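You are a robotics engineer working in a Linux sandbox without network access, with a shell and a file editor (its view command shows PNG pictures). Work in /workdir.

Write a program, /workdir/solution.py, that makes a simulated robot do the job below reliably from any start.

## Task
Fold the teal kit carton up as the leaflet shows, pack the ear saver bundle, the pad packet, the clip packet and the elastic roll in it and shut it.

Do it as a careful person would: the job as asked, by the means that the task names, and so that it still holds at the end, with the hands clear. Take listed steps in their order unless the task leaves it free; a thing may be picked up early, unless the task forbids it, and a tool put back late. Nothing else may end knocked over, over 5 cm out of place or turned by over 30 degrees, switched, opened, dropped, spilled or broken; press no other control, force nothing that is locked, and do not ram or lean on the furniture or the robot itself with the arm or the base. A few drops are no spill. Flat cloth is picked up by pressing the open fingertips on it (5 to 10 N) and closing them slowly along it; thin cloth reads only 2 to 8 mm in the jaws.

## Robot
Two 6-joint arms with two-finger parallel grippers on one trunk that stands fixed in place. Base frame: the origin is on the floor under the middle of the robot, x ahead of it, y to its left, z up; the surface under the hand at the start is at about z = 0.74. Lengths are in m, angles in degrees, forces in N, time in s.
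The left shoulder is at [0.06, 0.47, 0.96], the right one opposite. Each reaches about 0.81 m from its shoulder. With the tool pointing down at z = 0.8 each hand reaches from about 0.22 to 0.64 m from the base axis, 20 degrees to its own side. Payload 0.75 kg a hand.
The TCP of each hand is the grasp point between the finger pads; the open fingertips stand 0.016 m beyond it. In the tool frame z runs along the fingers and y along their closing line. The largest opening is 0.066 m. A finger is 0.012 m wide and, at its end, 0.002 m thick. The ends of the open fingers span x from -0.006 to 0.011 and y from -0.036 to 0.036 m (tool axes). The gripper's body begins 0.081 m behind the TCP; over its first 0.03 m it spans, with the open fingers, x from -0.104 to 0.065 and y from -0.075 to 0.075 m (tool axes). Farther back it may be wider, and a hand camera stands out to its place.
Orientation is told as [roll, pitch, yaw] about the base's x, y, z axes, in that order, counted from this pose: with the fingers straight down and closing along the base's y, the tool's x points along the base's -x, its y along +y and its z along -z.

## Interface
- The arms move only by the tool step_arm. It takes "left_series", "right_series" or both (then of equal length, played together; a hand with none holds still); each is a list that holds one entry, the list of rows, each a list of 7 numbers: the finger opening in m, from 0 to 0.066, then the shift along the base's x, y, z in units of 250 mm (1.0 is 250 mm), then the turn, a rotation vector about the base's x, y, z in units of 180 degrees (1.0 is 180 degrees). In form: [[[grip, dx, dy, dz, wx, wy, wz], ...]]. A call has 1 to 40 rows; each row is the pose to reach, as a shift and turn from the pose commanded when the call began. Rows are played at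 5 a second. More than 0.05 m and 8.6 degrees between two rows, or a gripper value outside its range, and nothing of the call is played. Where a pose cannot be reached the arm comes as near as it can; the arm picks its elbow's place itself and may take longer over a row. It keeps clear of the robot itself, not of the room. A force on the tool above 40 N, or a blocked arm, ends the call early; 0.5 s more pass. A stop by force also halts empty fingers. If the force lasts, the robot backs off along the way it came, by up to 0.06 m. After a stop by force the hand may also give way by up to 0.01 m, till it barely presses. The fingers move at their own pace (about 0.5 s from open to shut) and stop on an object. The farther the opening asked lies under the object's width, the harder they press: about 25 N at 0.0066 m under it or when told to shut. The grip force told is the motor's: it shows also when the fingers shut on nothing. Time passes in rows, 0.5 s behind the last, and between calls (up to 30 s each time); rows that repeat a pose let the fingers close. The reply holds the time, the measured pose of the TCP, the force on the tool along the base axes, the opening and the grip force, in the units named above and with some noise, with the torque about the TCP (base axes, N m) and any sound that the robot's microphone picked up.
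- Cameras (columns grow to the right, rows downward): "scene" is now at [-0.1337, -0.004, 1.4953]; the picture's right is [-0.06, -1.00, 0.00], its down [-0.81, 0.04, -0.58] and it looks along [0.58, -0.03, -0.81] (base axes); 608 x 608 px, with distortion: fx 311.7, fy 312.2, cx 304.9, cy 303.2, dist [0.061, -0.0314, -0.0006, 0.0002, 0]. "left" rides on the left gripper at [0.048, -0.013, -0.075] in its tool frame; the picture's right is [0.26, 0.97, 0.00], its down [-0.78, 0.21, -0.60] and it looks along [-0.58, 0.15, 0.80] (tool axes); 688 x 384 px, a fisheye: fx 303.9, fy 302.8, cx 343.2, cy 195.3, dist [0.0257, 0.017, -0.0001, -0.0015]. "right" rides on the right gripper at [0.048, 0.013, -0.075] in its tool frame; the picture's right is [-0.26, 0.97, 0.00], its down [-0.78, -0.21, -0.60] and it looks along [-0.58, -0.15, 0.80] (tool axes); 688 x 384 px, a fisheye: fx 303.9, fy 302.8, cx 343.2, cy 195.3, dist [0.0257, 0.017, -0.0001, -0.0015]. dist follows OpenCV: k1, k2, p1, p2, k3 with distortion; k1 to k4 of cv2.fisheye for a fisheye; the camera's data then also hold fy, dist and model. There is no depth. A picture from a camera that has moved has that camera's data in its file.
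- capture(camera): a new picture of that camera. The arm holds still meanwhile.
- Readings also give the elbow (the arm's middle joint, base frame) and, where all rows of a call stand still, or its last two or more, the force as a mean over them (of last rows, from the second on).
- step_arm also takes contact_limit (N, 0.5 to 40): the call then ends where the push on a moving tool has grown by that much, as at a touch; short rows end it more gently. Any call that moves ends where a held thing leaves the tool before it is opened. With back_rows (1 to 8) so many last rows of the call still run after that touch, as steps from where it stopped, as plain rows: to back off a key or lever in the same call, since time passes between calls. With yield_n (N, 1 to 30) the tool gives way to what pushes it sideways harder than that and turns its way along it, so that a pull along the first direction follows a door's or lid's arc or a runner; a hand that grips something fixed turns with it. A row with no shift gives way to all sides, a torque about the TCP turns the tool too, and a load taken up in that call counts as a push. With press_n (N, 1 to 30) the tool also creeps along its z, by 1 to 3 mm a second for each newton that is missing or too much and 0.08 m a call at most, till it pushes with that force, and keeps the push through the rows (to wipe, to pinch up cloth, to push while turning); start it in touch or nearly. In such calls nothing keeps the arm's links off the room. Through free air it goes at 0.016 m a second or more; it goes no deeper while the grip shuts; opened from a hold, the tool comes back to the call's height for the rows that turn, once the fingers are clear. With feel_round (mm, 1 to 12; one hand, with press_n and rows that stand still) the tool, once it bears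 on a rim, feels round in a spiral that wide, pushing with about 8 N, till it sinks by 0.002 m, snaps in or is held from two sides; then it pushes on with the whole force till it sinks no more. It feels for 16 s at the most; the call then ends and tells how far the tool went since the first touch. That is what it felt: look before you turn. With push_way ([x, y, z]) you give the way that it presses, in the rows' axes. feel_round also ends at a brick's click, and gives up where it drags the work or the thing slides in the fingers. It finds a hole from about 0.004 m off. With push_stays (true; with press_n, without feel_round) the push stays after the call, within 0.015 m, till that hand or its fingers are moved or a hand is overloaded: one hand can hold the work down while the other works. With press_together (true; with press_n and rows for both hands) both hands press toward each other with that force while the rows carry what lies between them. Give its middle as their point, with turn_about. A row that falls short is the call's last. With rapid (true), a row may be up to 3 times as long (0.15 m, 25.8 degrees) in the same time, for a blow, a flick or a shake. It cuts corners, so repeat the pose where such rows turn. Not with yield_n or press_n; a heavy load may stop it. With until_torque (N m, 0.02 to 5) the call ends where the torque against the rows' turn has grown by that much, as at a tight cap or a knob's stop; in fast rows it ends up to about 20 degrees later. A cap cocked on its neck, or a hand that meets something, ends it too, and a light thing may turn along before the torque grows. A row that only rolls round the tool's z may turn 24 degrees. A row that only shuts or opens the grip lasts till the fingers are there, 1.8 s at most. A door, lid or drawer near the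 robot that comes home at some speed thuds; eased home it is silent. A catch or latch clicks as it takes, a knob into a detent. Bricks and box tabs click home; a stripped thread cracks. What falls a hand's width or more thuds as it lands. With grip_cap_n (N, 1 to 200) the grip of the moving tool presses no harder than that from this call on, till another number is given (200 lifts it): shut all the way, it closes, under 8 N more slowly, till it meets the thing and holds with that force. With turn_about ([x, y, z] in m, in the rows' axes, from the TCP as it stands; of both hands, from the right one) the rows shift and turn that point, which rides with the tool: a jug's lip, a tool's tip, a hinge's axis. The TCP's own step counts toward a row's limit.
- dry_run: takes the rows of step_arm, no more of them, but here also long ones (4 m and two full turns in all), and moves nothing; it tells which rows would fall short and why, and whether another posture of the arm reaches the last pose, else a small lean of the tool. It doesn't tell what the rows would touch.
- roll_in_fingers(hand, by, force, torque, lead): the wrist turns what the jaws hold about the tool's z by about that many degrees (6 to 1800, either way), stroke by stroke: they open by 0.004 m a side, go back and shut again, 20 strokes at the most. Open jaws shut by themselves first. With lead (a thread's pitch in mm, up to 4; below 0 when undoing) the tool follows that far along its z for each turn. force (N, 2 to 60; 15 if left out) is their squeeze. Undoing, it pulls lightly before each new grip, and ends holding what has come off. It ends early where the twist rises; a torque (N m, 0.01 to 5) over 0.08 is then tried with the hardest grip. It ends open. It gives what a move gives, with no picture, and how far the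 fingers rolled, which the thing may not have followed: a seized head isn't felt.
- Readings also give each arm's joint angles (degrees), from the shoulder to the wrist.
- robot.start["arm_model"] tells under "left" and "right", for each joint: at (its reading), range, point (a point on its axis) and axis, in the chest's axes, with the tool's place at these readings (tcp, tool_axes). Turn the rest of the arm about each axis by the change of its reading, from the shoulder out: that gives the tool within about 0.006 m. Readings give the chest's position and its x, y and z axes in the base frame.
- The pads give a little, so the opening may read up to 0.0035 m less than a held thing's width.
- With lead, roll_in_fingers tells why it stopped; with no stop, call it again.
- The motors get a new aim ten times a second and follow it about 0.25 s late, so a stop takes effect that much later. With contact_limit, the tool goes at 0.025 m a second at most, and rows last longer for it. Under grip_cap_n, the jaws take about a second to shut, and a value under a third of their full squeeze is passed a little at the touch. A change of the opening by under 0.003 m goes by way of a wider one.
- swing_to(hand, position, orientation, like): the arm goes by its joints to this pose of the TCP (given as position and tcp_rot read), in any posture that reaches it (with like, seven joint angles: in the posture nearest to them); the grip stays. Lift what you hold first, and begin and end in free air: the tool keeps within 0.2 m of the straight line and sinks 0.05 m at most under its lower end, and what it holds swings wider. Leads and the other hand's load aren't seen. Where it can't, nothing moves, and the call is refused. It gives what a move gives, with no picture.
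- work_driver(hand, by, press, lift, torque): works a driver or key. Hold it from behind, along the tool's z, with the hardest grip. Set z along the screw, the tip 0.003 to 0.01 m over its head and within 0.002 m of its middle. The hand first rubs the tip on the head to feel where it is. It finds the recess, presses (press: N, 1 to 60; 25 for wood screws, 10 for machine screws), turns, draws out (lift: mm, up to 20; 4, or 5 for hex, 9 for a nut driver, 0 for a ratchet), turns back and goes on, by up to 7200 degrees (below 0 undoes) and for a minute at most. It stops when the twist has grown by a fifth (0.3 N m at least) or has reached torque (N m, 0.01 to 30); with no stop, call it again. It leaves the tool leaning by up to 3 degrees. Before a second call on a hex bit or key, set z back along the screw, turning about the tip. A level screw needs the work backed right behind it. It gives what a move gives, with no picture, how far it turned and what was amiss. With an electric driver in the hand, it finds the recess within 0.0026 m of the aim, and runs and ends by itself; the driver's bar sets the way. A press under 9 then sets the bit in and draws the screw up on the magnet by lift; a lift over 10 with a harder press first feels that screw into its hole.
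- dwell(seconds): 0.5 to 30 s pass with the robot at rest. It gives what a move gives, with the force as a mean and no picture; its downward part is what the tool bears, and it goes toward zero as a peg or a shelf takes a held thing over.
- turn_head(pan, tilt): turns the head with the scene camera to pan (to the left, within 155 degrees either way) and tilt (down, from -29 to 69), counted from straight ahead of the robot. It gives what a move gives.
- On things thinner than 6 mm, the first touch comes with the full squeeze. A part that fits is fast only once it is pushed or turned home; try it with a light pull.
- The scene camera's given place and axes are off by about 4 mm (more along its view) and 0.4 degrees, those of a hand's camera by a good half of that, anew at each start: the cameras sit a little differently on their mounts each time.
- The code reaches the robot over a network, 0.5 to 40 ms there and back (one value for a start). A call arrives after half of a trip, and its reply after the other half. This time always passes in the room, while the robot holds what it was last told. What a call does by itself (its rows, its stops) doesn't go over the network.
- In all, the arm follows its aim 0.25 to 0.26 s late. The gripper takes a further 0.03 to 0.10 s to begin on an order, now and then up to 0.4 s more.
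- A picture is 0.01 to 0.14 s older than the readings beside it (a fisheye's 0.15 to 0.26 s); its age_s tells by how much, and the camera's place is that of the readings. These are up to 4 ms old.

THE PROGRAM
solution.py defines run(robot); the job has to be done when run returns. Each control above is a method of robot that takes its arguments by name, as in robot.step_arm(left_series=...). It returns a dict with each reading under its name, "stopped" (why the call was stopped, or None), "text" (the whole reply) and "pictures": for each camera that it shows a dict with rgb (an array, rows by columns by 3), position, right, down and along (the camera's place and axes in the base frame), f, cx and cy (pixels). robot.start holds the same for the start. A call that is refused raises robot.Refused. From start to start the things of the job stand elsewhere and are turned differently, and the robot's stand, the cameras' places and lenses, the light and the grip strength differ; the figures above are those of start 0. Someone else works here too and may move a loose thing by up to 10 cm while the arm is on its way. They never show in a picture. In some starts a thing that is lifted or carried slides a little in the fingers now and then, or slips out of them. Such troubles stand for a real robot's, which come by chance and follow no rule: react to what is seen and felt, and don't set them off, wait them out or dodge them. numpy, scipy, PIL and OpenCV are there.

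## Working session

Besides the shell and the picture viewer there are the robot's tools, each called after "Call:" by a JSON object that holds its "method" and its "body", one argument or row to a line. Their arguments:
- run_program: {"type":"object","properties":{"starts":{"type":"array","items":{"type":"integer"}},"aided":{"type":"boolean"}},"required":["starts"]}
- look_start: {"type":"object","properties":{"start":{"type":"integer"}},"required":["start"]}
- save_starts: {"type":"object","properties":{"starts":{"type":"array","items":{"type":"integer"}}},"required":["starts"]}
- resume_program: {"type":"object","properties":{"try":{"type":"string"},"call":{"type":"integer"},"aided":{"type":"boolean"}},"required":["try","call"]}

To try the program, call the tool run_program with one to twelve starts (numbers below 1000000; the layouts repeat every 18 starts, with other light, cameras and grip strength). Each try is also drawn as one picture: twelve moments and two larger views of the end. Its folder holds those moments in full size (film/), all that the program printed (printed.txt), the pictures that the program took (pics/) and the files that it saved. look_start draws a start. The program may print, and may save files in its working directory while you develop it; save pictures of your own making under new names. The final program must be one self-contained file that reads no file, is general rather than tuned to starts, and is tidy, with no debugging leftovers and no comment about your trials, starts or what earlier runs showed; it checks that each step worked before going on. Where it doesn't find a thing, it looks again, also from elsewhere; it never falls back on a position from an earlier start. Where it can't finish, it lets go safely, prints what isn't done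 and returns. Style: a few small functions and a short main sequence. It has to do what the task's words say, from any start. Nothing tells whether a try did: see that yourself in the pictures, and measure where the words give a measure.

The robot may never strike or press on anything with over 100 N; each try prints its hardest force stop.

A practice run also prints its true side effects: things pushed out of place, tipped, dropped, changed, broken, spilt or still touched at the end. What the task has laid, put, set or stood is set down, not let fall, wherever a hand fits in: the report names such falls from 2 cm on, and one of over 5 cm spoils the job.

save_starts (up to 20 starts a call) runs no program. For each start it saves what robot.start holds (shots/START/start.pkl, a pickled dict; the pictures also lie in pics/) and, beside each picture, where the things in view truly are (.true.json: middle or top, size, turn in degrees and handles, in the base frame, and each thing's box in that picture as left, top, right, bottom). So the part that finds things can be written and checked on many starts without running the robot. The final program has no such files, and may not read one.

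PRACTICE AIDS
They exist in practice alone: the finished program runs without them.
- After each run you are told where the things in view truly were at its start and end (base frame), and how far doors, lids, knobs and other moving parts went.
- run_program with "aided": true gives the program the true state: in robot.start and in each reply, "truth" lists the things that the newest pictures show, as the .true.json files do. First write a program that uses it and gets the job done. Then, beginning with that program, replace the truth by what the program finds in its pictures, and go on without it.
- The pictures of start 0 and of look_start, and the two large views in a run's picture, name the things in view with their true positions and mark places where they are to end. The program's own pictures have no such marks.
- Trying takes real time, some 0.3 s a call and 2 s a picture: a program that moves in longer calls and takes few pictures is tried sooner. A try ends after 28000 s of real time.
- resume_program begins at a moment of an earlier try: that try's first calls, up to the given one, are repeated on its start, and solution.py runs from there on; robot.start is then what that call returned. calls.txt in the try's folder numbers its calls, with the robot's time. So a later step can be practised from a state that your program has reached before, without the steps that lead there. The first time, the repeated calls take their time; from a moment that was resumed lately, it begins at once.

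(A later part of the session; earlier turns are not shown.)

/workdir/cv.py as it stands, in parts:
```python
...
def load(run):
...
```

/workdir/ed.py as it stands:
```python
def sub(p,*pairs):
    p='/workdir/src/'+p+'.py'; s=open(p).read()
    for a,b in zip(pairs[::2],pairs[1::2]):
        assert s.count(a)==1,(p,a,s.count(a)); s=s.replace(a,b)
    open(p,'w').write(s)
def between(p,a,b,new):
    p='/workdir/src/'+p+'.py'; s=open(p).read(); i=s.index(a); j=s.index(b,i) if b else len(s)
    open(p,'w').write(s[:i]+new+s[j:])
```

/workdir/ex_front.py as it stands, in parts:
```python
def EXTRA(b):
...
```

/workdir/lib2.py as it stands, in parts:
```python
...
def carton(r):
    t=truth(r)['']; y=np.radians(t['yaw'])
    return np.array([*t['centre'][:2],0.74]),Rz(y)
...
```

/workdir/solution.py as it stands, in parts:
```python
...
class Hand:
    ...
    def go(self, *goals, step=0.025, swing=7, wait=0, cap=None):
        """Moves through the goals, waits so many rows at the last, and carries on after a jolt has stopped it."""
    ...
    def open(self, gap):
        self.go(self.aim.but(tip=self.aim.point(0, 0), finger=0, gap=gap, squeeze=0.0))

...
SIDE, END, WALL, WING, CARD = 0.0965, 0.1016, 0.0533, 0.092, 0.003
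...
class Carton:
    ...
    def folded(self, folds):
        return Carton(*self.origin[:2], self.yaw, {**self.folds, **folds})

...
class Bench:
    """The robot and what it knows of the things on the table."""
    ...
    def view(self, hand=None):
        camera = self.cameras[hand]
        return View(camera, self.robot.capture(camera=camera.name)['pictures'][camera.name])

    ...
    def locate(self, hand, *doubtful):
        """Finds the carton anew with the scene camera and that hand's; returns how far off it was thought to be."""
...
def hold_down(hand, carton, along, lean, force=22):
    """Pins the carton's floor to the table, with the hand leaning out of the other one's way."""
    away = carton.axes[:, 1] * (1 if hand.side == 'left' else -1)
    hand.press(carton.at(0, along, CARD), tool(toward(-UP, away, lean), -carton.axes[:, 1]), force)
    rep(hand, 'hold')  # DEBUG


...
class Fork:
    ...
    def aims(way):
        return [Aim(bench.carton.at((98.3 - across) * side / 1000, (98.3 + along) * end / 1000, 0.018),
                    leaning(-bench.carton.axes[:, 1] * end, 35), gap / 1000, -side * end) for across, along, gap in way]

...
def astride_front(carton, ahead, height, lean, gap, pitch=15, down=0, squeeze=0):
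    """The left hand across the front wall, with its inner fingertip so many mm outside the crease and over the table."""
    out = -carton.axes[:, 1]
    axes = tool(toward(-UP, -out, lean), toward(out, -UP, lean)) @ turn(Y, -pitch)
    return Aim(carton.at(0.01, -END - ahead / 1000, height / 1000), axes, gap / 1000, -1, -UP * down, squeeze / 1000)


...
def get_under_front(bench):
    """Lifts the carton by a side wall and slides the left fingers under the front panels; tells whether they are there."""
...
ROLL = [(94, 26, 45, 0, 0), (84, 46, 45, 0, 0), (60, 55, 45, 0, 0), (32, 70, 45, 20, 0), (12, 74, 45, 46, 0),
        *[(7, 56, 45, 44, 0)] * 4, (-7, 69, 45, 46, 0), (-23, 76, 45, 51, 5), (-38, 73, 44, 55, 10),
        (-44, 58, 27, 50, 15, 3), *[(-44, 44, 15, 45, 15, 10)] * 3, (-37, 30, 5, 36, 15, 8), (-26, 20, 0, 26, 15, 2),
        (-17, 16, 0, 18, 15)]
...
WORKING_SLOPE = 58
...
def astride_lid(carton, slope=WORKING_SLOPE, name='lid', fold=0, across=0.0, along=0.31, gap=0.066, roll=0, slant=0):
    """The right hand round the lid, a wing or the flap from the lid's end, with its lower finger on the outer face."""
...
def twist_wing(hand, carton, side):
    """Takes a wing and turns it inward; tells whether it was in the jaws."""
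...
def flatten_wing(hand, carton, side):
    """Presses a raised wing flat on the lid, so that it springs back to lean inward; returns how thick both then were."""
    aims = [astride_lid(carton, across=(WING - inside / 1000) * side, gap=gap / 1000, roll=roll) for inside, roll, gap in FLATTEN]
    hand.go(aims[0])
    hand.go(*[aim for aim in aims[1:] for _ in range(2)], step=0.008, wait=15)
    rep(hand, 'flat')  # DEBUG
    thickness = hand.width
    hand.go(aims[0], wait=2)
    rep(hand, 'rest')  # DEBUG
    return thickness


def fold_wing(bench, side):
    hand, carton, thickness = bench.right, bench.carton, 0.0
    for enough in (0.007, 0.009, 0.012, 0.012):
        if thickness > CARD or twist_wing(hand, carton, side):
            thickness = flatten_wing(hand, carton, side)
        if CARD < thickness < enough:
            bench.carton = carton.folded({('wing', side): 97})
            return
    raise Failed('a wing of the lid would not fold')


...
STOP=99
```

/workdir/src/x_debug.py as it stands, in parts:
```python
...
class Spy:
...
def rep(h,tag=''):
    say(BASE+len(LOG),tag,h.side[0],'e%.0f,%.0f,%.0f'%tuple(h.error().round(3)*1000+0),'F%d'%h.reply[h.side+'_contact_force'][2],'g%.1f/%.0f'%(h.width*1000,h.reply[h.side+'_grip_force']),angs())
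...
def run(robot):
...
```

```bash
cd /workdir; cat src/f_pack.py src/f_shut.py src/g_main.py src/x_debug.py; cat mk.py sm.py lg.py
```

```text
# ---------------------------------------------------------------- moving the parts

SQUARE = np.stack(np.meshgrid(np.linspace(-0.5, 0.5, 11), np.linspace(-0.5, 0.5, 9), 0), -1).reshape(-1, 3)
HAND_CORNERS = np.array([(x, y * side, -z) for side in (-1, 1) for x, y, z in [
    (22, 50, 50), (-22, 50, 50), (22, 62, 75), (-22, 62, 75), (25, 78, 97), (-25, 78, 97),
    (45, 55, 90), (66, 25, 86), (-65, 40, 97), (-104, 20, 97)]]) / 1000
Room = namedtuple('Room', 'hand outside wish floor leans', defaults=(0.0, (0, 10, -12, 20, 30, -24, 40)))


def crowding(chart, part, places, margin, fingers=True):
    """How much of a map's marks the part would cover at each place, with a margin and the fingers at its sides."""
    points = SQUARE * (part.length + 2 * margin, part.width + 2 * margin, 0)
    if fingers:
        points = np.r_[points, SQUARE * (5 * margin, part.width + 0.016 + 3.3 * margin, 0)]
    return marked(chart, places[..., None, :] + points @ turn(UP, part.yaw).T).mean(-1)


def others(bench, part):
    return drawn(other.outlines()[0] for other in bench.parts.values() if other.name != part.name)


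def has_room(bench, places, corners):
    """Whether the hand stays clear of the robot's deck and of clutter, which may stand wherever the overview shows any."""
    points = places[..., None, :] + corners
    on_deck = (points[..., 0] < DECK[0]) & (points[..., 2] < DECK[2])
    return ~(on_deck | marked(bench.clutter, points) & marked(bench.clutter, bench.overview.cast(points))).any(-1)


def grip_on(part, lean, roll=0.0):
    """The hand across the part, heading along its yaw."""
    gap = min(0.066, part.width + 0.02)
    height = 0.005 + abs(np.radians(roll)) * gap / 2.4
    return Aim(part.middle + UP * height, leaning(toward(X, Y, part.yaw), lean) @ turn(X, roll), gap)


def best_grip(bench, hand, part, lean):
    """The part, turned as that hand best takes it at that lean, and the hand's sideways lean; or None."""
    crowd, costs, most = others(bench, part), {}, np.degrees(0.008 / part.width)
    for taken in part.symmetries():
        for roll in np.array([0, -1, 1, -1.5, 1.5]) * most:
            grip = grip_on(taken, lean, roll)
            if has_room(bench, grip.tip, HAND_CORNERS @ grip.axes.T):
                costs[taken, roll] = (abs(grip.joints(hand.side)[5]) + 10 * abs(roll) + 15000 * taken.width
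                                      + 2000 * crowding(crowd, taken, part.middle, 0.008))
    return next(((taken, roll) for taken, roll in sorted(costs, key=costs.get) if hand.can_reach(grip_on(taken, lean, roll))), None)


def best_place(bench, part, lean, room):
    """The part as it would lie at the best free place in the room, or None."""
    stride = 1 if room.floor else 2
    places = np.pad(GRID[::stride, ::stride][~room.outside[::stride, ::stride]], [(0, 0), (0, 1)], constant_values=TABLE)
    crowd, costs = others(bench, part) | bench.clutter, {}
    for yaw in np.arange(-30, 136, 15) * (-1 if room.hand is bench.left else 1):
        placed = part._replace(yaw=yaw)
        free = places[has_room(bench, places, HAND_CORNERS * (1.15, 1.15, 1) @ grip_on(placed, lean).axes.T)]
        free = free[crowding(room.outside, placed, free, 0.01) == 0]
        free = free[crowding(crowd, placed, free, 0.001 if room.floor else 0.005) == 0]
        cost = np.linalg.norm(free - room.wish.middle, axis=1) + crowding(crowd, placed, free, 0.008) / 4
        for (x, y, _), value in zip(free, cost + 0.08 * abs(np.sin(np.radians(yaw - room.wish.yaw)))):
            costs[placed._replace(x=x, y=y)] = value
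    easy = (placed for placed in sorted(costs, key=costs.get) if room.hand.leeway(grip_on(placed, lean)) > 0)
    return next((placed for placed in islice(easy, 0, 60, 12) if room.hand.can_reach(grip_on(placed, lean))), None)


def plan_move(bench, parts, rooms):
    """The first move that can be made of one of these parts into one of these rooms."""
    for part, room in ((part, room(bench, part)) for part in parts for room in rooms):
        if abs(room.hand.other.aim.tip[1]) < 0.35:
            bench.stand_by(room.hand.other)
        for lean in room.leans:
            grip = best_grip(bench, room.hand, part, lean)
            placed = grip and best_place(bench, grip[0], lean, room)
            if placed:
                return room.hand, *grip, lean, placed, room.floor
    raise Failed(f'there is no way to move the {parts[0].name}')


def look_at(bench, hand, part, lean, roll):
    """The part as the hand's camera shows it from above and, where there is room, from a little behind; or None."""
    above = grip_on(part, lean, roll).moved(UP * 0.08).but(gap=0.066)
    behind = above.moved(-toward(X, Y, part.yaw) * max(0.0, 0.02 + 0.075 * np.radians(lean)))
    hand.go(behind if has_room(bench, behind.tip, HAND_CORNERS * (1.15, 1.15, 1) @ behind.axes.T) else above)
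    seen = find_part(part, bench.view(hand), 0.04)
    report_part(bench, seen)  # DEBUG
    return seen


def move(bench, hand, part, roll, lean, placed, floor):
    """Looks at the part from close by, takes it and sets it down as planned; afterwards the bench knows where it lies."""
    say('move', part.name, hand.side, 'yaw %.0f roll %.0f lean %d to %.3f %.3f %d' % (part.yaw, roll, lean, *placed[4:]))  # DEBUG
    seen = look_at(bench, hand, part, lean, roll)
    if seen and np.linalg.norm(seen.middle - part.middle) < 0.015 and abs(seen.yaw - part.yaw) < 15:
        grip, high = grip_on(seen, lean, roll), UP * (0.068 if floor else 0.032)
        goal = grip_on(placed, lean).but(tip=placed.middle + UP * (grip.tip[2] - TABLE + floor))
        hand.go(grip.moved(UP * 0.06), grip, step=0.012)
        rep(hand, 'at part')  # DEBUG
        if abs(hand.shut(16) - part.width) < 0.012:
            hand.go(*[aim.but(gap=0.0) for aim in (grip.moved(high), goal.moved(high))], step=0.018)
        rep(hand, 'carried')  # DEBUG
        if abs(hand.width - part.width) < 0.012:
            hand.go(goal.but(gap=0.0), step=0.01)
            seen, roll = placed, 0.0
        hand.open(min(0.066, max(hand.width, part.width) + 0.01))
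        hand.rise(0.06)
        seen = look_at(bench, hand, seen, lean, roll)
    if seen:
        bench.parts[part.name] = seen
    else:
        bench.stand_by(hand)
        bench.find(part)


def halfway(bench, part):
    """The table between the hands."""
    return Room(bench.right, ~drawn([rectangle(0.26, 0.22) + (0.35, 0.1, 0)]), part._replace(x=0.32, y=0.1, yaw=90))


def aside(bench, part):
    """The table to the left of where the carton is folded."""
    x, y = np.moveaxis(GRID, -1, 0)
    free = (y > np.where(abs(x - 0.37) < 0.035, 0.135, 0.105)) & (y < 0.4) & (x < 0.62)
    return Room(bench.left, ~free, part._replace(x=np.clip(part.x, 0.28, 0.48), y=0.16, yaw=90))


def inside(bench, part):
    carton, (across, along, yaw) = bench.carton, SLOTS[part.name]
    x, y, _ = carton.at(across, along, 0)
    floor = drawn([carton.origin + rectangle(2 * SIDE - CARD, 2 * SIDE - 2 * CARD) @ carton.axes.T])
    return Room(bench.left, ~floor, part._replace(x=x, y=y, yaw=carton.yaw + yaw), CARD, (12, 18, 0))


def make_room(bench):
    """Moves those parts aside that lie where the carton is to be folded."""
    for _ in range(16):
        waiting = [part for part in bench.parts.values() if crowding(aside(bench, part).outside, part, part.middle, 0.005)]
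        if not waiting:
            return bench.stand_by(bench.left)
        waiting.sort(key=lambda part: -np.linalg.norm(part.middle - SHOULDER['left']))
        move(bench, *plan_move(bench, waiting, (aside, halfway)))
    raise Failed('the parts could not be moved aside')


def pack(bench):
    for _ in range(20):
        waiting = [part for part in bench.parts.values() if crowding(inside(bench, part).outside, part, part.middle, 0.005, False)]
        if not waiting:
            return
        move(bench, *plan_move(bench, waiting, (inside, aside, halfway)))
        bench.locate(bench.left)
    raise Failed('the parts could not be put in')


# ---------------------------------------------------------------- shutting

def before_front(carton, ahead, height, down=0):
    """The open left hand facing the front wall, with its fingertips so many mm outside that and over the table."""
    return Aim(carton.at(0, -END - ahead / 1000, height / 1000), leaning(carton.axes[:, 1], 47), 0.066, push=-UP * down)


def lid_seen(bench, back, lid, flap):
    """Looks at the lid, expected with these folds, and returns how far it is turned over: 180 degrees when shut."""
    bench.carton = bench.carton.folded({'back': back, 'lid': lid, 'flap': flap})
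    bench.locate(bench.left, 'lid', 'flap')
    return bench.carton.folds['back'] + bench.carton.folds['lid']


def swing_lid_over(bench):
    """Pushes the back wall up and the lid over from behind, while the left hand keeps the box from sliding."""
    (left, right), carton = bench.hands, bench.carton
    right.go(*[under_lid(carton, *stage).but(gap=0.0) for stage in [(45, 0.45), (10, 0.42), (10, 0.315)]])
    left.go(before_front(carton, 30, 80), before_front(carton, 7, 36))
    right.go(under_lid(carton, 30, 0.315).but(gap=0.0), *[behind_lid(carton, *stage) for stage in [
        (45, 0, 0.15, 60), (60, 0, 0.13, 66), (72, 2, 0.09, 66), (82, 3, 0.054, 66)]])
    rep(right, 'lid up')  # DEBUG
    right.go(behind_lid(carton, 91, 8, lean=66), behind_lid(carton, 92, 22, lean=66),
             *[behind_lid(carton, 92 - lid / 60, lid) for lid in (28, 35, 43, 50, 60, 70)], step=0.006)
    rep(right, 'lid 70')  # DEBUG
    left.go(before_front(carton, 35, 55), before_front(carton, 50, 130))
    return lid_seen(bench, 90, 67, 70) > 145


def tuck_flap(bench):
    """Pushes the flap in with the left fingertips and draws it down behind the front wall."""
    (left, right), carton = bench.hands, bench.carton
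    lid, flap = carton.folds['lid'], carton.folds['flap']
    for lid, flap, off in [(lid, flap, 30), (lid, flap, 2), (lid, 92, 0), (lid + 2, 115, -1), (75, 116, -1), (79, 114, -1)]:
        tip = carton.folded({'lid': lid, 'flap': flap}).on('flap', np.array([0, 0.374, -off / 1000]))
        left.go(left.aim.but(tip=tip), step=0.008)
        rep(left, 'tuck')  # DEBUG
    right.go(behind_lid(carton, 90, 83).but(push=-UP * 5), step=0.004)
    rep(right, '83')  # DEBUG
    left.go(before_front(carton, 25, 75), before_front(carton, 40, 120))
    return lid_seen(bench, 90, 84, 93) > 168 and bench.carton.folds['flap'] > 82


def press_lid(bench):
    (left, right), carton = bench.hands, bench.carton
    left.go(before_front(carton, -32, 115), before_front(carton, -32, 80))
    left.go(before_front(carton, -32, 62, 2), step=0.005, wait=25)
    rep(left, 'shut')  # DEBUG


def shut_lid(bench):
    left, right = bench.hands
    for _ in range(4):
        left.go(Aim(bench.carton.at(0, -0.12, 0.12), leaning(bench.carton.axes[:, 1], 5), 0.066))
        bench.locate(left)
        bring(bench, PACKING_PLACE, 0.05)
        tucked = swing_lid_over(bench) and tuck_flap(bench)
        if tucked:
            press_lid(bench)
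        right.go(right.aim.moved(-right.aim.axes[:, 2] * 0.12))
        left.go(left.aim.moved(UP * 0.03), before_front(bench.carton, 40, 130))
        rep(left, 'free')  # DEBUG
        bench.stand_by(right)
        if lid_seen(bench, *((90, 90, 90) if tucked else (52, 44, 70))) > 174:
            return bench.stand_by(left)
    raise Failed('the lid would not stay shut')


# ---------------------------------------------------------------- the job

STEPS = [('find the blank', get_bearings), ('find the parts', survey_table), ('make room', make_room),
         ('fold the sides', fold_sides), ('fold the ears', fold_ears), ('roll the front wall', roll_front_wall),
         ('lock its tabs', lock_tabs), ('raise the back wall', raise_back_wall), ('fold the wings and the flap', fold_lid),
         ('pack the parts', pack), ('shut the lid', shut_lid)]


def let_go(bench):
    for hand in bench.hands:
        with suppress(Failed, bench.robot.Refused):
            hand.take_stock()
            hand.open(min(0.066, hand.width + 0.02))
            hand.go(hand.aim.moved(-hand.aim.axes[:, 2] * 0.1))


def run(robot):
    bench = Bench(robot)
    for done, (_, step) in enumerate(STEPS):
        try:
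            step(bench)
        except (Failed, robot.Refused) as trouble:
            let_go(bench)
            print(f'Stopped: {trouble}. Not done: {", ".join(name for name, _ in STEPS[done:])}.')
            return
    print('The carton is folded, packed and shut.')

import pickle, time, base64, zlib, traceback
LOG=[]; SEEN={}; TRUE={}; STATES={}; BASE=0; FIRST=0; STOP=99; STATE=None; EXTRA=None
OUT=open('out.txt','w') if __name__!='dry' else None
def say(*a): print(*a,file=OUT,flush=True)
NM={('side',1):'right side',('side',-1):'left side',('wing',1):'right lid wing',('wing',-1):'left lid wing','front':'front wall','top':'wall top','inner':'inner wall','back':'back wall','lid':'lid','flap':'lid flap',**{('ear',s,e):f'{a} {b} ear' for s,a in((1,'right'),(-1,'left')) for e,b in((1,'back'),(-1,'front'))}}
def short(n): return ''.join(w[0] for w in n.split())
def note(r): TRUE.update({t['name'].replace('teal kit carton','').strip():t for t in r.get('truth',[])})
class Spy:
    def __init__(s,robot): s.r=robot; s.start=robot.start; s.Refused=robot.Refused; note(s.start)
    def __getattr__(s,n):
        def f(**k):
            r=getattr(s.r,n)(**k); LOG.append((n,k,r)); note(r)
            if 'heard' in r: say('   SOUND',BASE+len(LOG),r['heard'])
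            return r
        return f
def angs():
    T=TRUE; s=''
    for n,t in T.items():
        if 'now' in t and abs(t['now']-SEEN.get(n,0))>1.4: SEEN[n]=t['now']; s+=short(n)+'=%.0f '%t['now']
    if '' in T:
        c=np.r_[np.array(T['']['centre'])*1000,T['']['yaw']%360,T['']['tilt']]
        if abs(c-SEEN.get('C',0)).max()>1.8: SEEN['C']=c; s+='C%.0f,%.0f,%.0f/%.0f/%.0f'%tuple(c)
    return s
def rep(h,tag=''):
    say(BASE+len(LOG),tag,h.side[0],'e%.0f,%.0f,%.0f'%tuple(h.error().round(3)*1000+0),'F%d'%h.reply[h.side+'_contact_force'][2],'g%.1f/%.0f'%(h.width*1000,h.reply[h.side+'_grip_force']),angs())
def report(b,c,doubtful=()):
    s='%d see %.0f,%.0f/%.1f'%(BASE+len(LOG),*c.origin[:2]*1000,c.yaw); LOG[-1][2]['belief']=[(*x.origin[:2],x.yaw,x.folds) for x in (b.carton,c)],doubtful
    if '' in TRUE: s+=' err %.0f,%.0f/%.1f'%(*(c.origin-TRUE['']['centre'])[:2]*1000,c.yaw-TRUE['']['yaw']%360)
    for k,n in NM.items():
        t=TRUE.get(n,{}).get('now')
        if k in doubtful or abs(c.folds[k]-(b.carton.folds[k] if t is None else t))>6: s+=' %s=%.0f'%(short(n),c.folds[k])+('' if t is None else '(%.0f)'%t)
    say(s)
def report_part(b,p):
    if not p: return say('  part not seen')
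    t=TRUE.get(p.name); say('  ',p.name[:4],'%.0f,%.0f/%.0f s%.2f'%(p.x*1000,p.y*1000,p.yaw,search.score),'err %.0f,%.0f/%.0f z%.0f'%(*(p.middle-t['centre'])[:2]*1000,0 if p.round else (p.yaw-t['yaw']+90)%180-90,t['centre'][2]*1000-740) if t else '')
def state(b):
    c=b.carton
    return dict(off=[h.offsets for h in b.hands],aims=[vars(h.aim) for h in b.hands],err=[k.error for k in b.cameras.values()],carton=c and (*c.origin[:2],c.yaw,c.folds),parts={k:tuple(p) for k,p in b.parts.items()},clutter=b.clutter,eye=b.overview and b.overview.pose,clicks=b.left.clicks)
def restore(b,s):
    for h,o in zip(b.hands,s['off']): h.offsets=o
    for k,e in zip(b.cameras.values(),s['err']): k.error=e
    b.carton=Carton(*s['carton']); b.parts={k:Part(*p) for k,p in s['parts'].items()}; b.clutter=s['clutter']; b.left.clicks=s['clicks']
    b.overview=View.__new__(View); b.overview.pose=s['eye']
    b.left.take_stock()
    for h,a in zip(b.hands,s['aims']): h.aim=h.aim.but(gap=a['gap'],squeeze=a['squeeze'])
    for h,a in zip(b.hands,s['aims']):
        if a['push'].any(): h.go(Aim(**a))
def mark(b,name):
    b.left.reply=b.right.reply=b.robot.dwell(seconds=0.5); STATES[name]=BASE+len(LOG),state(b); say('== mark',name,'call',BASE+len(LOG),'t',b.left.reply['clock'],angs())
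def run(robot):
    b=Bench(Spy(robot))
    try:
        if STATE: restore(b,pickle.loads(zlib.decompress(base64.b64decode(STATE))))
        for i,(name,step) in enumerate(STEPS):
            if FIRST<=i<STOP: step(b); mark(b,i+1)
        if EXTRA: EXTRA(b)
    except Failed as e: say('FAILED',e)
    except Exception: say(traceback.format_exc())
    finally: pickle.dump((robot.start,LOG),open('log.pkl','wb')); pickle.dump({**STATES,'end':(0,state(b))},open('states.pkl','wb'))
"""mk.py final | mk.py stop [run first [extra.py]]"""
import sys,glob,pickle,base64,zlib
src=''.join(open(f).read().rstrip('\n')+'\n' for f in sorted(glob.glob('src/[a-g]_*.py')))
if sys.argv[1]=='final':
    src=''.join(l for l in src.splitlines(True) if '# DEBUG' not in l)
else:
    src+=open('src/x_debug.py').read()+'STOP=%s\n'%sys.argv[1]
    if len(sys.argv)>2:
        d=sorted(glob.glob('runs/*'))[-1] if sys.argv[2]=='-' else glob.glob('runs/'+sys.argv[2]+'*')[0]
        key=int(sys.argv[3]) if sys.argv[3].isdigit() else sys.argv[3]
        call,s=pickle.load(open(d+'/states.pkl','rb'))[key]
        src+='FIRST=%s; BASE=%d; STATE=%r\n'%(key if isinstance(key,int) else 99,call,base64.b64encode(zlib.compress(pickle.dumps(s))).decode())
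        print('resume',d[5:],call)
    if len(sys.argv)>4: src+=open(sys.argv[4]).read()
compile(src,'s','exec'); open('solution.py','w').write(src)
"""sm.py run [n]: short summary of each start's log"""
import sys,glob,re
for d in sorted(glob.glob('runs/'+sys.argv[1]+'*')):
    L=open(d+'/out.txt').read().splitlines()
    marks=' '.join('%s:%s/%d'%(w[2],w[4],float(w[6])) for w in (l.split() for l in L if l.startswith('== mark')))
    cnt=lambda k:sum(k in l for l in L)
    print('###',d[5:],marks); print('   ',' '.join('%s=%d'%(k.strip(),cnt(k)) for k in('move ',' slid',' grip ',' face ','ear over',' brought',' under ',' shear',' tipped','wing held',' flat ','flap held','lid up','STOP','mismatch','not seen')))
    if not L[-1].startswith('== mark'): print('\n'.join(l[:150] for l in L[-int(sys.argv[2]) if len(sys.argv)>2 else -8:]))
import pickle,sys,glob
d=sorted(glob.glob('runs/*'))[-1] if len(sys.argv)<2 or sys.argv[1]=='-' else glob.glob('runs/'+sys.argv[1]+'*')[0]
a,b=(int(sys.argv[2]),int(sys.argv[3])) if len(sys.argv)>3 else (1,999)
s,L=pickle.load(open(d+'/log.pkl','rb'))
for i,(n,k,r) in enumerate(L,1):
    if n!='capture' and a<=i<=b:
        print(i,n,r['clock'],{a:r[a] for a in r if not a.startswith(('left','right','chest','head','clock','text','truth','pictures','stop'))},' '.join('%s=%.1f'%(''.join(w[0] for w in t['name'].split()[3:]),t['now']) for t in sorted(r.get('truth',[]),key=lambda t:t['name']) if 'now' in t))
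```

```bash
cd /workdir; cat src/c_see.py; ls runs | tail -12
```

```text
# ---------------------------------------------------------------- seeing

CELL = 0.0025
GRID = np.stack(np.meshgrid(np.arange(0, 0.8, CELL), np.arange(-0.9, 0.54, CELL), indexing='ij'), -1)


def frame(place, axes):
    return np.r_[np.c_[axes, place], [[0, 0, 0, 1]]]


def nudge(change):
    return frame(change[:3], Rotation.from_rotvec(change[3:]).as_matrix())


def drawn(outlines):
    """A map of the table that is true inside these outlines."""
    chart = np.zeros(GRID.shape[:2], np.uint8)
    for outline in outlines:
        cells = (np.asarray(outline)[:, :2] - GRID[0, 0])[:, ::-1] / CELL
        cv2.fillConvexPoly(chart, cv2.convexHull(np.round(cells * 16).astype(np.int32)), 1, shift=4)
    return chart > 0


def widened(chart, margin):
    return cv2.dilate(chart.astype(np.uint8), cv2.getStructuringElement(cv2.MORPH_ELLIPSE, (1 + 2 * round(margin / CELL),) * 2)) > 0


def marked(chart, points):
    cells = np.clip(np.round((points[..., :2] - GRID[0, 0]) / CELL), 0, np.subtract(chart.shape, 1)).astype(int)
    return chart[cells[..., 0], cells[..., 1]]


def tealness(rgb):
    return (np.minimum(rgb[..., 1], rgb[..., 2]) - rgb[..., 0]) / (rgb.sum(-1) + 30)


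class Camera:
    def __init__(self, name, hand=None):
        self.name, self.hand, self.error, self.wood = name, hand, np.zeros(6), (190, 153, 103)


class View:
    """A picture, the place of its camera and the edges of the teal faces in it."""

    def __init__(self, camera, picture):
        self.camera, self.picture, self.rgb = camera, picture, picture['rgb'].astype(np.float32)
        self.mount = frame(picture['position'], np.transpose([picture[k] for k in ('right', 'down', 'along')]))
        if camera.hand:
            self.joints, self.gap = camera.hand.read_joints(), camera.hand.width
            self.mount = np.linalg.inv(frame(*forward(camera.name, self.joints))) @ self.mount
        self.pose = self.reckoned_pose()
        self.certainty = np.zeros((6, 6))

    def reckoned_pose(self):
        hand, pose = self.camera.hand, self.mount @ nudge(self.camera.error)
        return frame(*forward(hand.side, self.joints + hand.offsets)) @ pose if hand else pose

    def project(self, points, pose=None):
        pose, lens, k = self.pose if pose is None else pose, self.picture, self.picture['dist']
        x, y, z = np.moveaxis((points - pose[:3, 3]) @ pose[:3, :3], -1, 0)
        if lens['model'] == 'fisheye':
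            radius = np.hypot(x, y) + 1e-12
            angle = np.arctan2(radius, z)
            u, v = np.array([x, y]) / radius * angle * np.polyval([*k[::-1], 1], np.minimum(angle, 1.6) ** 2)
        else:
            x, y = x / z, y / z
            r2 = x * x + y * y
            scale = np.polyval([k[4], k[1], k[0], 1], r2) + 2 * k[2] * y + 2 * k[3] * x
            u, v = x * scale + k[3] * r2, y * scale + k[2] * r2
        return np.stack([lens['cx'] + lens['f'] * u, lens['cy'] + lens['fy'] * v], -1)

    @cached_property
    def colours(self):
        """Maps of the table that tell where each colour shows, judged against the colour of the wood."""
        pixels = self.project(np.dstack([GRID, np.full(GRID.shape[:2], TABLE)])).astype(np.float32)
        chart = cv2.remap(np.where(self.fingers()[..., None], np.nan, self.rgb), pixels, None, cv2.INTER_LINEAR,
                          borderValue=(np.nan,) * 3)
        chart[GRID[..., 0] < max(DECK[0], self.cast(DECK)[0]) + 0.003] = np.nan
        middle = chart[(abs(GRID - (0.41, -0.05)) < (0.15, 0.4)).all(-1)]
        warm = middle[(np.diff(middle).max(1) < -0.03 * middle.sum(1)) & (middle.sum(1) > 200)]
        if len(warm) > 2000:
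            self.camera.wood = np.median(warm, 0)
        chart = chart / self.camera.wood * (0.41, 0.34, 0.25)
        light = chart.sum(-1)
        r, g, b = np.moveaxis(chart, -1, 0) / np.maximum(light, 0.45)
        patches, _ = ndimage.label((light < 0.5) & (np.ptp([r, g, b], axis=0) < 0.13))
        arms = np.isin(patches, patches[(abs(GRID - (0.38, 0.1)) > (0.3, 0.36)).any(-1)])
        return {'wood': (abs(r - b - 0.185) < 0.077) & (abs(g - b - 0.1) < 0.058) & (light > 0.45),
                'teal': (b - r > 0.08) & (abs(g - b) < 0.06),
                'purple': (b - g > 0.05) & (r > g),
                'yellow': np.where(abs(r - g - 0.07) < 0.08, np.clip(((g - b - 0.11) * light) / 0.08, 0, 1), 0),
                'green': (g - r > 0.04) & (g - b > 0.06),
                'black': ~arms & (np.bincount(patches.ravel())[patches] * CELL ** 2 < 0.007)}

    def cast(self, points):
        """Where the points show in those maps."""
        eye = self.pose[:3, 3]
        return eye + (points - eye) * (TABLE - eye[2]) / (points[..., 2:] - eye[2])

    def fingers(self):
        mask = np.zeros(self.rgb.shape[:2], np.uint8)
        for side in (-1, 1) if self.camera.hand else ():
            slices = [self.project(np.array([(0.002 + x * (0.009 + 0.2 * back), side * (self.gap / 2 + y), TCP_TO_TIP - back)
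                                             for x in (-1, 1) for y in (-0.001, 0.004 + 0.6 * back)]), self.mount)
                      for back in np.linspace(0, 0.08, 6)]
            for pair in zip(slices, slices[1:]):
                cv2.fillConvexPoly(mask, cv2.convexHull(np.vstack(pair).astype(np.int32)), 1)
        return cv2.dilate(mask, np.ones((21, 21))) > 0

    @cached_property
    def edges(self):
        """Pixels where teal borders on table, paper or a cut edge, and the direction out of the teal at each."""
        smooth = cv2.GaussianBlur(self.rgb, (0, 0), 0.7)
        warmth = self.rgb[..., 0] - self.rgb[..., 1:].mean(-1)
        slope = np.dstack([ndimage.gaussian_filter(warmth, 1.1, order) for order in ((0, 1), (1, 0))])
        steep = np.linalg.norm(slope, axis=-1)
        rows, columns = np.nonzero((steep > 4) & ~self.fingers())
        pixels, out = np.c_[columns, rows], slope[rows, columns] / steep[rows, columns, None]

        def probe(image, distance):
            return ndimage.map_coordinates(image, (pixels + out * distance).T[::-1], order=1)

        before, peak, after = (probe(steep, d) for d in (-1, 0, 1))
        teal, red = tealness(smooth), probe(smooth[..., 0], 2.5) / np.percentile(smooth[..., 0], 90)
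        good = ((peak > before) & (peak >= after) & (probe(teal, -2.5) > 0.08) & (probe(teal, 2.5) < 0.02)
                & ((red > 0.6) | (red > 0.25) & (probe(teal, 2.5) < -0.1)))
        shift = (after - before)[good] / (2 * (2 * peak - before - after)[good])
        return pixels[good] + out[good] * shift[:, None], out[good]

    def match(self, carton, reach):
        """Pairs edge pixels with rim points within reach; gives these, their normals in the picture and the misses."""
        index, points, outward = carton.edges_seen_from(self.pose[:3, 3])
        pixels = self.project(points)
        face = carton.frames[0][RIM.panel[index], :, 2]
        along, out = (self.project(points + way * 1e-4) - pixels for way in (np.cross(face, outward), outward))
        normals = along[:, ::-1] * (1, -1) / (np.linalg.norm(along, axis=1, keepdims=True) + 1e-12)
        normals *= np.sign((normals * out).sum(1, keepdims=True))
        seen, seen_out = self.edges
        distance, k = cKDTree(np.c_[pixels, normals * (6 + reach)]).query(np.c_[seen, seen_out * (6 + reach)])
        near = distance < reach + (5 if self.camera.hand else 2)
        k = k[near]
        return index[k], points[k], normals[k], ((seen[near] - pixels[k]) * normals[k]).sum(1)


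def fit(carton, views, reaches, slack, give):
    """Moves the carton, its folds and the cameras until the rim lies on the edges seen.

    slack tells for each view, in m and radians, and give for the folds, in degrees, how far off they may have been.
    """
    count = len(PANELS) + 2
    spread = np.concatenate([[0.05, 0.05, 15], np.broadcast_to(give, count - 3), np.repeat(slack, 3)])
    total = np.zeros(len(spread))
    for reach in reaches:
        normal, pull = np.diag(spread ** -2), -total / spread ** 2
        for i, view in enumerate(views):
            within = reach if view.camera.hand else max(1.5, reach / 5)
            index, points, normals, misses = view.match(carton, within)
            pixels, axes, eye = view.project(points), view.pose[:3, :3], view.pose[:3, 3]
            slopes = np.stack([((view.project(points + way * 1e-5) - pixels) * normals).sum(1) / 1e-5 for way in np.eye(3)], 1)
            own = slice(count + 6 * i, count + 6 * i + 6)
            rates = np.zeros((len(misses), len(spread)))
            rates[:, :count] = carton.rates(index, points, slopes)
            rates[:, own] = -np.c_[slopes @ axes, np.cross(points - eye, slopes) @ axes]
            weighted = rates.T * np.clip(1 - (misses / within) ** 2, 0, 1) ** 2 / within ** 2
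            normal, pull, view.certainty = normal + weighted @ rates, pull + weighted @ misses, weighted[own] @ rates[:, own]
        step = np.linalg.solve(normal, pull)
        total, carton = total + step, carton.changed(*step[:count])
        for view, change in zip(views, step[count:].reshape(-1, 6)):
            view.pose = view.pose @ nudge(change)
    return carton


def turned(thing, most, step=4):
    return [thing.changed(0, 0, yaw) for yaw in range(-most, most + 1, step)]


def search(things, view, colour, rim=0):
    """Slides each thing's shape over the table to where it covers most of a colour and leaves least of it in a rim of cells.

    Returns the thing that fits best, moved there, or None if none fits anywhere.
    """
    ground = (view.colours['wood'] | view.colours['teal']) & (view.colours[colour] < 0.5)
    spectra = [np.fft.rfft2(cv2.GaussianBlur(chart * 1.0, (0, 0), 1)) for chart in (view.colours[colour], ground)]
    best = 0.0, 1, None
    for thing in things:
        shape = drawn(view.cast(outline) for outline in thing.outlines())
        templates = 2.0 * shape - widened(shape, rim * CELL), -0.7 * shape
        scores = np.fft.irfft2(sum(spectrum * np.fft.rfft2(t).conj() for spectrum, t in zip(spectra, templates)))
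        if scores.max() > best[0]:
            shift = np.unravel_index(np.fft.fftshift(scores).argmax(), shape.shape) - np.array(shape.shape) // 2
            best = scores.max(), shape.sum(), thing.changed(*shift * CELL, 0)
    search.score = best[0] / best[1]  # DEBUG
    return best[2] if best[0] > 0.18 * best[1] else None


def agreement(carton, views):
    """How much of the edges seen the carton's rim explains."""
    total = 0.0
    for view in views:
        _, points, _, misses = view.match(carton, 12 if view.camera.hand else 2)
        size = np.linalg.norm(points - view.pose[:3, 3], axis=1) / view.picture['f']
        total += np.clip(1 - (misses * size / 0.004) ** 2, 0, 1) @ size
    return total


def refold(carton, views, name):
    """The carton with one panel folded as far as explains the views best."""
    return max([carton] + [carton.folded({name: angle}) for angle in range(-30, 121, 6)],
               key=lambda c: agreement(c, views) + 0.012 * (c is carton))


def mismatch(carton, view):
    """The share of the carton's shape by which teal runs over it or bare table shows in it."""
    shape, teal = drawn(view.cast(outline) for outline in carton.outlines()), view.colours['teal']
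    over = ndimage.binary_propagation(shape & teal, mask=teal) & ~widened(shape, 0.012)
    return (over | view.colours['wood'] & ~widened(~shape, 0.012)).sum() / shape.sum()


def calibrate(cameras, views):
    """Finds the joints' offsets and the cameras' mounting errors from views fitted to the carton at rest.

    Returns how badly a typical view then agrees with its fit, in standard errors.
    """
    hands = [camera.hand for camera in cameras if camera.hand]
    spreads = ([np.repeat((0.003, 0.005) if camera.hand else (0.006, 0.008), 3) for camera in cameras]
               + [np.array([1.0, 1.0, 1.0, 2.0, 2.0, 2.0])] * len(hands) + [np.array([0.1, 0.1, 0, 0, 0, 0.1])])
    floor = np.diag(np.repeat((0.0003, 0.0015), 3) ** 2)
    weights = [np.linalg.inv(np.linalg.cholesky(np.linalg.inv(view.certainty + np.eye(6)) + floor)) for view in views]

    def misses(values):
        parts = iter(values.reshape(-1, 6) * spreads)
        for camera in cameras:
            camera.error = next(parts)
        for hand in hands:
            hand.offsets = next(parts)
        result, shift = [values], nudge(next(parts))
        for view, weight in zip(views, weights):
            miss = np.linalg.inv(shift @ view.pose) @ view.reckoned_pose()
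            result.append(weight @ np.r_[miss[:3, 3], (miss - miss.T)[[2, 0, 1], [1, 2, 0]] / 2])
        return np.concatenate(result)

    values = least_squares(misses, np.zeros(6 * len(spreads)), loss='soft_l1', f_scale=2, max_nfev=25).x
    say('cal', np.linalg.norm(misses(values)[len(values):].reshape(-1, 6), axis=1).round(1), *[h.offsets.round(1) for h in hands])  # DEBUG
    return np.median(np.linalg.norm(misses(values)[len(values):].reshape(-1, 6), axis=1))


def find_carton(guesses, views, doubtful=()):
    """The carton as the views show it, or None; the first view is the scene camera's."""
    carton = search(guesses, views[0], 'teal')
    if carton is None:
        return None
    slack = [(0.0007, 0.002) if view.camera.hand else (0.0015, 0.001) for view in views]
    carton = fit(carton, views[:1], [25, 15, 10], slack[:1], 0.5)
    carton = fit(carton, views, [14, 9], slack, 0.5)
    for name in doubtful:
        carton = refold(carton, views, name)
    carton = fit(carton, views, [12, 8, 5, 4, 3, 3], slack, [8 if name in doubtful else 3 for name in list(PANELS)[1:]])
    if mismatch(carton, views[0]) > 0.015: say('mismatch %.3f' % mismatch(carton, views[0]))  # DEBUG
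    return carton if mismatch(carton, views[0]) < 0.05 else None


def find_part(expected, view, within):
    """The part as the view shows it within that distance of where it is expected, or None."""
    part = expected
    for most, step in [(0, 1)] if part.round else [(84, 12), (16, 2)]:
        part = part and search(turned(part, most, step), view, part.colour, 7 if part.round else 4)
    return part if part and np.linalg.norm(part.middle - expected.middle) < within else None
095_start108
096_start108
097_start108
098_start109
098_start111
100_start108
101_start109
101_start111
101_start117
101_start120
101_start122
101_start123
```

```bash
cd /workdir; for s in 109 120 123; do echo "### $s"; sed -n '/== mark 7/,$p' runs/101_start$s/out.txt | cut -c1-170; done; ls runs/101_start109 runs/101_start109/film
```

```text
### 109
== mark 7 call 351 t 646.6 
353 tipped l e-1,1,-4 F-4 g8.2/33 l=-2 C379,-25,766/179/10
359 see 379,-24/179.6 err -0,-0/-0.4 bw=8(0) rfe=80(90)
361 seated l e-2,2,-1 F24 g0.0/26 l=4 iw=88 wt=91 C379,-24,746/180/2
364 hold l e-1,3,0 F20 g0.0/26 l=6 C378,-23,741/180/0
366 lid held r e0,-2,-1 F0 g2.1/33 l=12 
368 upright r e-1,-3,1 F-6 g2.1/33 bw=84 l=5 
== mark 8 call 370 t 688.5 
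372 wing held r e-1,0,1 F0 g1.7/33 
375 free r e0,0,1 F-2 g29.8/0 bw=19 llw=80 
377 caught r e0,0,-1 F-4 g65.9/0 llw=74 
380 flat r e4,-2,0 F0 g6.5/9 llw=165 l=3 C373,-24,741/178/0
381 rest r e-1,0,-1 F-1 g65.7/0 llw=95 
STOP 10 stopped in row 8 (right hand): the held thing left the tool; the commanded pose 
387 wing held r e-1,2,-1 F0 g5.3/33 l=-1 rlw=6 C360,-26,741/159/0
388 free r e-1,1,-1 F-2 g30.4/0 l=1 rlw=4 
389 caught r e2,-1,1 F2 g65.9/0 llw=102 
391 wing held r e0,1,1 F-1 g0.0/26 l=-6 rlw=11 lf=-4 
392 free r e0,1,1 F-1 g29.8/0 l=-9 rlw=14 
393 caught r e0,-2,0 F-3 g65.7/0 llw=105 l=2 lf=-2 C363,-25,741/160/0
395 wing held r e0,2,1 F0 g0.0/26 l=-2 rlw=8 
396 free r e0,1,1 F-1 g29.8/0 l=-5 rlw=12 lf=-3 
397 caught r e1,-1,0 F-1 g65.9/0 l=2 lf=-2 
399 wing held r e0,0,1 F0 g0.0/26 l=-0 rlw=6 
400 free r e0,1,1 F1 g29.8/0 l=-3 rlw=10 
401 caught r e3,-1,6 F3 g65.7/0 llw=108 
FAILED a wing of the lid would not fold
### 120
== mark 7 call 289 t 548.7 
291 tipped l e-1,1,-4 F-3 g8.3/33 l=-2 C374,-23,764/179/9
297 see 374,-25/179.3 err -1,-2/0.3 bw=9(0)
299 seated l e-2,3,-1 F21 g0.0/26 wt=89 iw=90 l=4 C375,-23,745/179/2
302 hold l e-1,3,0 F20 g0.0/26 l=6 C374,-21,741/180/0
304 lid held r e0,-3,0 F-1 g1.9/33 l=12 
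306 upright r e0,-3,3 F0 g2.1/33 bw=84 l=6 
== mark 8 call 308 t 590.2 l=4 
310 wing held r e0,-2,0 F0 g1.8/33 
313 free r e0,-2,1 F-2 g29.8/0 bw=19 llw=80 
315 caught r e1,0,0 F-1 g65.8/0 llw=74 
STOP 40 stopped in row 26 (right hand): the held thing left the tool; the commanded pose
STOP 8 stopped in row 2 (right hand): the held thing left the tool; the commanded pose 
325 flat r e5,-3,2 F0 g4.0/33 l=2 llw=154 C364,-14,741/176/0
326 rest r e-1,-1,-1 F0 g66.0/0 llw=89 
328 wing held r e2,5,2 F0 g44.5/33 l=-10 llw=124 C357,-14,744/135/1
329 free r e2,5,2 F0 g44.5/34 
330 caught r e1,-1,0 F-3 g65.5/0 bw=61 llw=89 C358,-13,741/135/0
332 wing held r e3,1,2 F3 g0.0/26 l=-7 llw=100 C360,-10,741/130/0
333 free r e4,-1,2 F0 g29.7/0 bw=59 llw=109 C360,-10,741/128/0
334 caught r e0,0,-1 F-5 g65.7/0 llw=89 C360,-9,741/126/0
336 wing held r e0,2,0 F-1 g0.0/24 
337 free r e0,2,0 F-2 g30.0/0 
338 caught r e0,-2,1 F-5 g66.0/0 bw=61 
340 wing held r e1,0,0 F0 g0.0/24 
341 free r e1,1,0 F1 g30.0/0 
342 caught r e-1,0,1 F0 g66.0/0 
FAILED a wing of the lid would not fold
### 123
== mark 7 call 255 t 485.3 
257 tipped l e-2,2,-3 F-3 g8.4/20 l=-2 C371,-27,760/180/9
263 see 372,-28/180.0 err -1,-1/-0.0 bw=9(-0) rfe=80(90) lfe=83(90)
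STOP 8 stopped in row 8 (left hand): the force on the tool passed its limit at 40 N (th
268 seated l e-1,2,-1 F25 g0.0/0 iw=88 wt=91 l=4 C374,-27,746/180/3
271 hold l e0,1,0 F19 g0.0/0 l=6 C373,-26,741/180/0
273 lid held r e0,-2,-1 F0 g1.9/33 l=11 
275 upright r e1,-3,2 F-3 g1.9/34 bw=82 l=6 
== mark 8 call 277 t 530.5 l=4 
279 wing held r e0,-1,1 F2 g1.9/33 bw=55 
282 free r e-1,0,1 F-3 g29.8/0 bw=18 llw=74 C372,-24,741/180/0
284 caught r e1,-1,1 F0 g66.0/0 
287 flat r e4,-3,0 F0 g7.7/8 llw=160 C367,-26,741/178/0
288 rest r e0,-1,-1 F-3 g65.7/1 llw=92 
291 flat r e3,-2,-2 F0 g6.2/8 llw=166 
292 rest r e-1,-1,0 F0 g66.0/0 llw=98 
STOP 10 stopped in row 7 (right hand): the held thing left the tool; the commanded pose 
298 wing held r e-1,1,-2 F-1 g4.7/33 rlw=4 l=1 C355,-27,741/162/0
STOP 40 stopped in row 12 (right hand): the arm was blocked; the commanded pose is now t
STOP 40 stopped in row 5 (right hand): the arm was blocked; the commanded pose is now th
STOP 40 stopped in row 4 (right hand): the arm was blocked; the commanded pose is now th
STOP 40 stopped in row 5 (right hand): the arm was blocked; the commanded pose is now th
STOP 39 stopped in row 4 (right hand): the arm was blocked; the commanded pose is now th
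FAILED the right arm is blocked
runs/101_start109:
calls.txt
film
film.png
log.pkl
out.txt
pics
printed.txt
solution.py
states.pkl

runs/101_start109/film:
00_0s.png
01_43s.png
02_80s.png
03_131s.png
04_211s.png
05_313s.png
06_364s.png
07_470s.png
08_519s.png
09_572s.png
10_724s.png
11_784s.png
```

```bash
cd /workdir; sed -n '/== mark 5/,$p' runs/101_start111/out.txt | cut -c1-170; echo; sed -n '/== mark 5/,/== mark 7/p' runs/101_start109/out.txt | cut -c1-170
```

```text
== mark 5 call 226 t 418.6 
230 see 379,-120/180.3 err -1,2/0.3
234 under l e2,5,-2 F2 g0.0/22 rs=82 C381,-126,761/179/8
239 see 379,-128/179.3 err -2,1/0.3
241 hold r e0,-1,-1 F16 g0.0/23 rs=88 fw=6 iw=2 wt=3 C381,-131,741/179/0
STOP 40 stopped in row 40 (left hand): the force on the tool passed its limit at 40 N (t
STOP 10 stopped in row 6 (left hand): the force on the tool passed its limit at 40 N (th
250 rolled l e9,-7,32 F16 g21.6/26 rs=84 fw=91 iw=96 ls=84 rfe=92 wt=33 lfe=92 C383,-134,741/178/0
251 pinch l e10,-8,36 F19 g14.8/20 iw=106 
== mark 6 call 254 t 476.5 rs=88 bw=-3 iw=122 ls=86 rfe=90 wt=55 lfe=90 C377,-44,752/178/6
256 see 383,-48/179.3 err 6,-4/1.3 fw=84(90) wt=80(55) iw=100(122) rfe=78(90) lfe=84(90)
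STOP 18 stopped in row 3 (left hand): the held thing left the tool; the commanded pose i
265 squared r e0,-1,-1 F-2 g40.0/0 bw=0 iw=120 ls=88 wt=52 C384,-50,742/180/0
270 squared r e0,-1,-1 F-2 g39.8/0 rs=90 
272 shear l e0,-4,2 F5 g11.0/29 wt=60 C382,-50,741/179/0
273 back l e-1,0,3 F15 g8.0/28 
275 see 386,-49/179.1 err 5,0/0.1 wt=80(60) iw=100(120) rfe=78(90) lfe=84(90)
281 squared r e0,-1,-4 F-3 g40.0/0 ls=92 wt=53 C387,-48,742/179/0
286 squared r e-2,-1,-2 F-4 g40.0/0 rs=92 ls=90 
288 shear l e-1,-1,-4 F4 g14.6/27 wt=60 
289 back l e-3,4,-5 F6 g8.0/29 C386,-46,741/179/0
291 see 385,-46/179.2 err -1,-0/0.2 wt=80(60) iw=100(120) rfe=78(90) lfe=84(90)
297 squared r e-1,0,1 F-2 g40.0/0 rs=90 wt=54 C388,-46,742/179/0
302 squared r e-1,0,-2 F-4 g40.0/0 rs=92 
304 shear l e-1,-1,-4 F4 g17.6/29 bw=2 rbe=91 wt=60 C388,-46,744/179/1
305 back l e-4,4,-6 F7 g8.2/29 bw=0 C387,-43,741/179/0
307 see 386,-43/179.4 err -1,-0/0.4 wt=79(60) iw=99(120) rfe=78(90) lfe=84(90)
313 squared r e0,-1,0 F-1 g40.0/0 rs=90 ls=92 wt=54 lbe=91 
318 squared r e1,1,-1 F-2 g40.0/0 rs=92 
320 shear l e-1,0,-3 F3 g14.4/28 wt=60 C389,-42,744/179/1
321 back l e-3,5,-5 F6 g8.0/29 C387,-40,741/180/0
323 see 386,-40/179.7 err -1,-0/-0.3 wt=79(60) iw=99(120) rfe=78(90) lfe=84(90)
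329 squared r e0,0,0 F-1 g40.0/0 wt=53 C389,-41,742/178/0
334 squared r e-1,-1,0 F-1 g40.0/0 C391,-41,742/179/0
336 shear l e-2,-1,-4 F4 g17.6/29 wt=60 C389,-39,744/179/1
337 back l e-4,5,-6 F11 g8.2/27 C387,-37,741/180/0
FAILED the tabs would not click home

== mark 5 call 313 t 564.7 C382,-125,741/181/0
317 see 379,-124/180.7 err -3,1/-0.3
321 under l e5,6,-1 F-1 g0.4/0 rs=81 C381,-128,762/180/9
326 see 378,-130/180.5 err -3,1/-0.5
328 hold r e1,-1,-1 F16 g0.0/0 fw=6 rs=88 iw=3 wt=3 C380,-133,741/181/0
330 rolled l e-2,-6,8 F4 g20.3/16 ls=90 lfe=90 fw=89 rs=90 iw=64 wt=96 rfe=90 
331 pinch l e-2,-6,11 F4 g11.2/33 iw=108 wt=70 
== mark 6 call 334 t 615.7 ls=89 iw=104 wt=76 C382,-27,743/180/1
336 see 377,-26/179.3 err -5,1/-0.7 rfe=80(90)
342 squared r e0,0,-2 F-2 g39.9/0 ls=91 iw=102 C378,-27,741/180/0
347 squared r e1,0,-2 F-3 g39.9/0 C380,-27,741/179/0
   SOUND 349 click, click
349 shear l e-1,-1,-1 F6 g11.2/33 fw=90 iw=100 wt=80 C379,-23,743/179/1
350 back l e-2,3,-2 F10 g8.2/33 C378,-22,741/180/0
== mark 7 call 351 t 646.6 
```

```bash
cd /workdir; cat > mk.py <<'E'
"""mk.py final | mk.py stop | mk.py run:mark:stop[:function] ... [extra.py]"""
import sys,glob,pickle,base64,zlib
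src=''.join(open(f).read().rstrip('\n')+'\n' for f in sorted(glob.glob('src/[a-g]_*.py')))
if sys.argv[1]=='final':
    src=''.join(l for l in src.splitlines(True) if '# DEBUG' not in l)
else:
    src+=open('src/x_debug.py').read()
    for a in sys.argv[1:]:
        if a.isdigit(): src+='STOP=%s\n'%a
        elif a.endswith('.py'): src+=open(a).read()
        else:
            run,key,stop,*f=a.split(':'); d=glob.glob('runs/'+run.replace('_','*')+'*')[0]
            call,s=pickle.load(open(d+'/states.pkl','rb'))[int(key) if key.isdigit() else key]
            t=[float(l.split()[6]) for l in open(d+'/out.txt') if l.startswith('== mark %s '%key)][0]
            src+='RESUMES[%r]=%r\n'%(t,(int(key) if key.isdigit() else 99,call,int(stop),base64.b64encode(zlib.compress(pickle.dumps(s))).decode(),f))
            print('resume',d[5:],call)
compile(src,'s','exec'); open('solution.py','w').write(src)
E
python3 - <<'E'
from ed import *
sub('x_debug','STATE=None; EXTRA=None','STATE=None; EXTRA=[]; RESUMES={}',
"""    b=Bench(Spy(robot))
""","""    global FIRST,BASE,STOP,STATE,EXTRA
    if robot.start['clock']>1: FIRST,BASE,STOP,STATE,EXTRA=RESUMES[min(RESUMES,key=lambda t:abs(t-robot.start['clock']))]
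    b=Bench(Spy(robot))
""","        if EXTRA: EXTRA(b)\n","        for f in EXTRA: globals()[f](b)\n")
sub('e_fold',"""    hand, carton, thickness = bench.right, bench.carton, 0.0
    for enough in (0.007, 0.009, 0.012, 0.012):
        if thickness > CARD or twist_wing(hand, carton, side):
            thickness = flatten_wing(hand, carton, side)
        if CARD < thickness < enough:
            bench.carton = carton.folded({('wing', side): 97})
            return
""","""    hand, thickness = bench.right, 0.0
    for enough in (0.007, 0.009, 0.012, 0.012):
        if thickness > CARD or twist_wing(hand, bench.carton, side):
            thickness = flatten_wing(hand, bench.carton, side)
        bench.carton = bench.carton.folded({'back': WORKING_SLOPE, 'lid': 0, ('wing', side): 95})
        bench.locate(hand, ('wing', side))
        if CARD < thickness < enough:
            return
""","""    hand.go(aims[0], wait=2)
    rep(hand, 'rest')""","""    hand.go(*[aims[0]] * 4, astride_lid(carton))
    rep(hand, 'rest')""")
E
cat > ex.py <<'E'
def roll(b):
    left,right=b.hands
    get_under_front(b); c=b.carton
    hold_down(right,c,0.04,28,25)
    last=None
    for s in ROLL[:13]:
        if s==last: continue
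        last=s
        left.go(astride_front(c,*s),step=0.008,swing=4,cap=200); rep(left,str(s))
        if s[0] in (60,12,7): b.view(left); b.view()
E
python3 mk.py 101_111:5:5:roll 101_109:8:99 ex.py
```

```text
resume 101_start111 226
resume 101_start109 370
```

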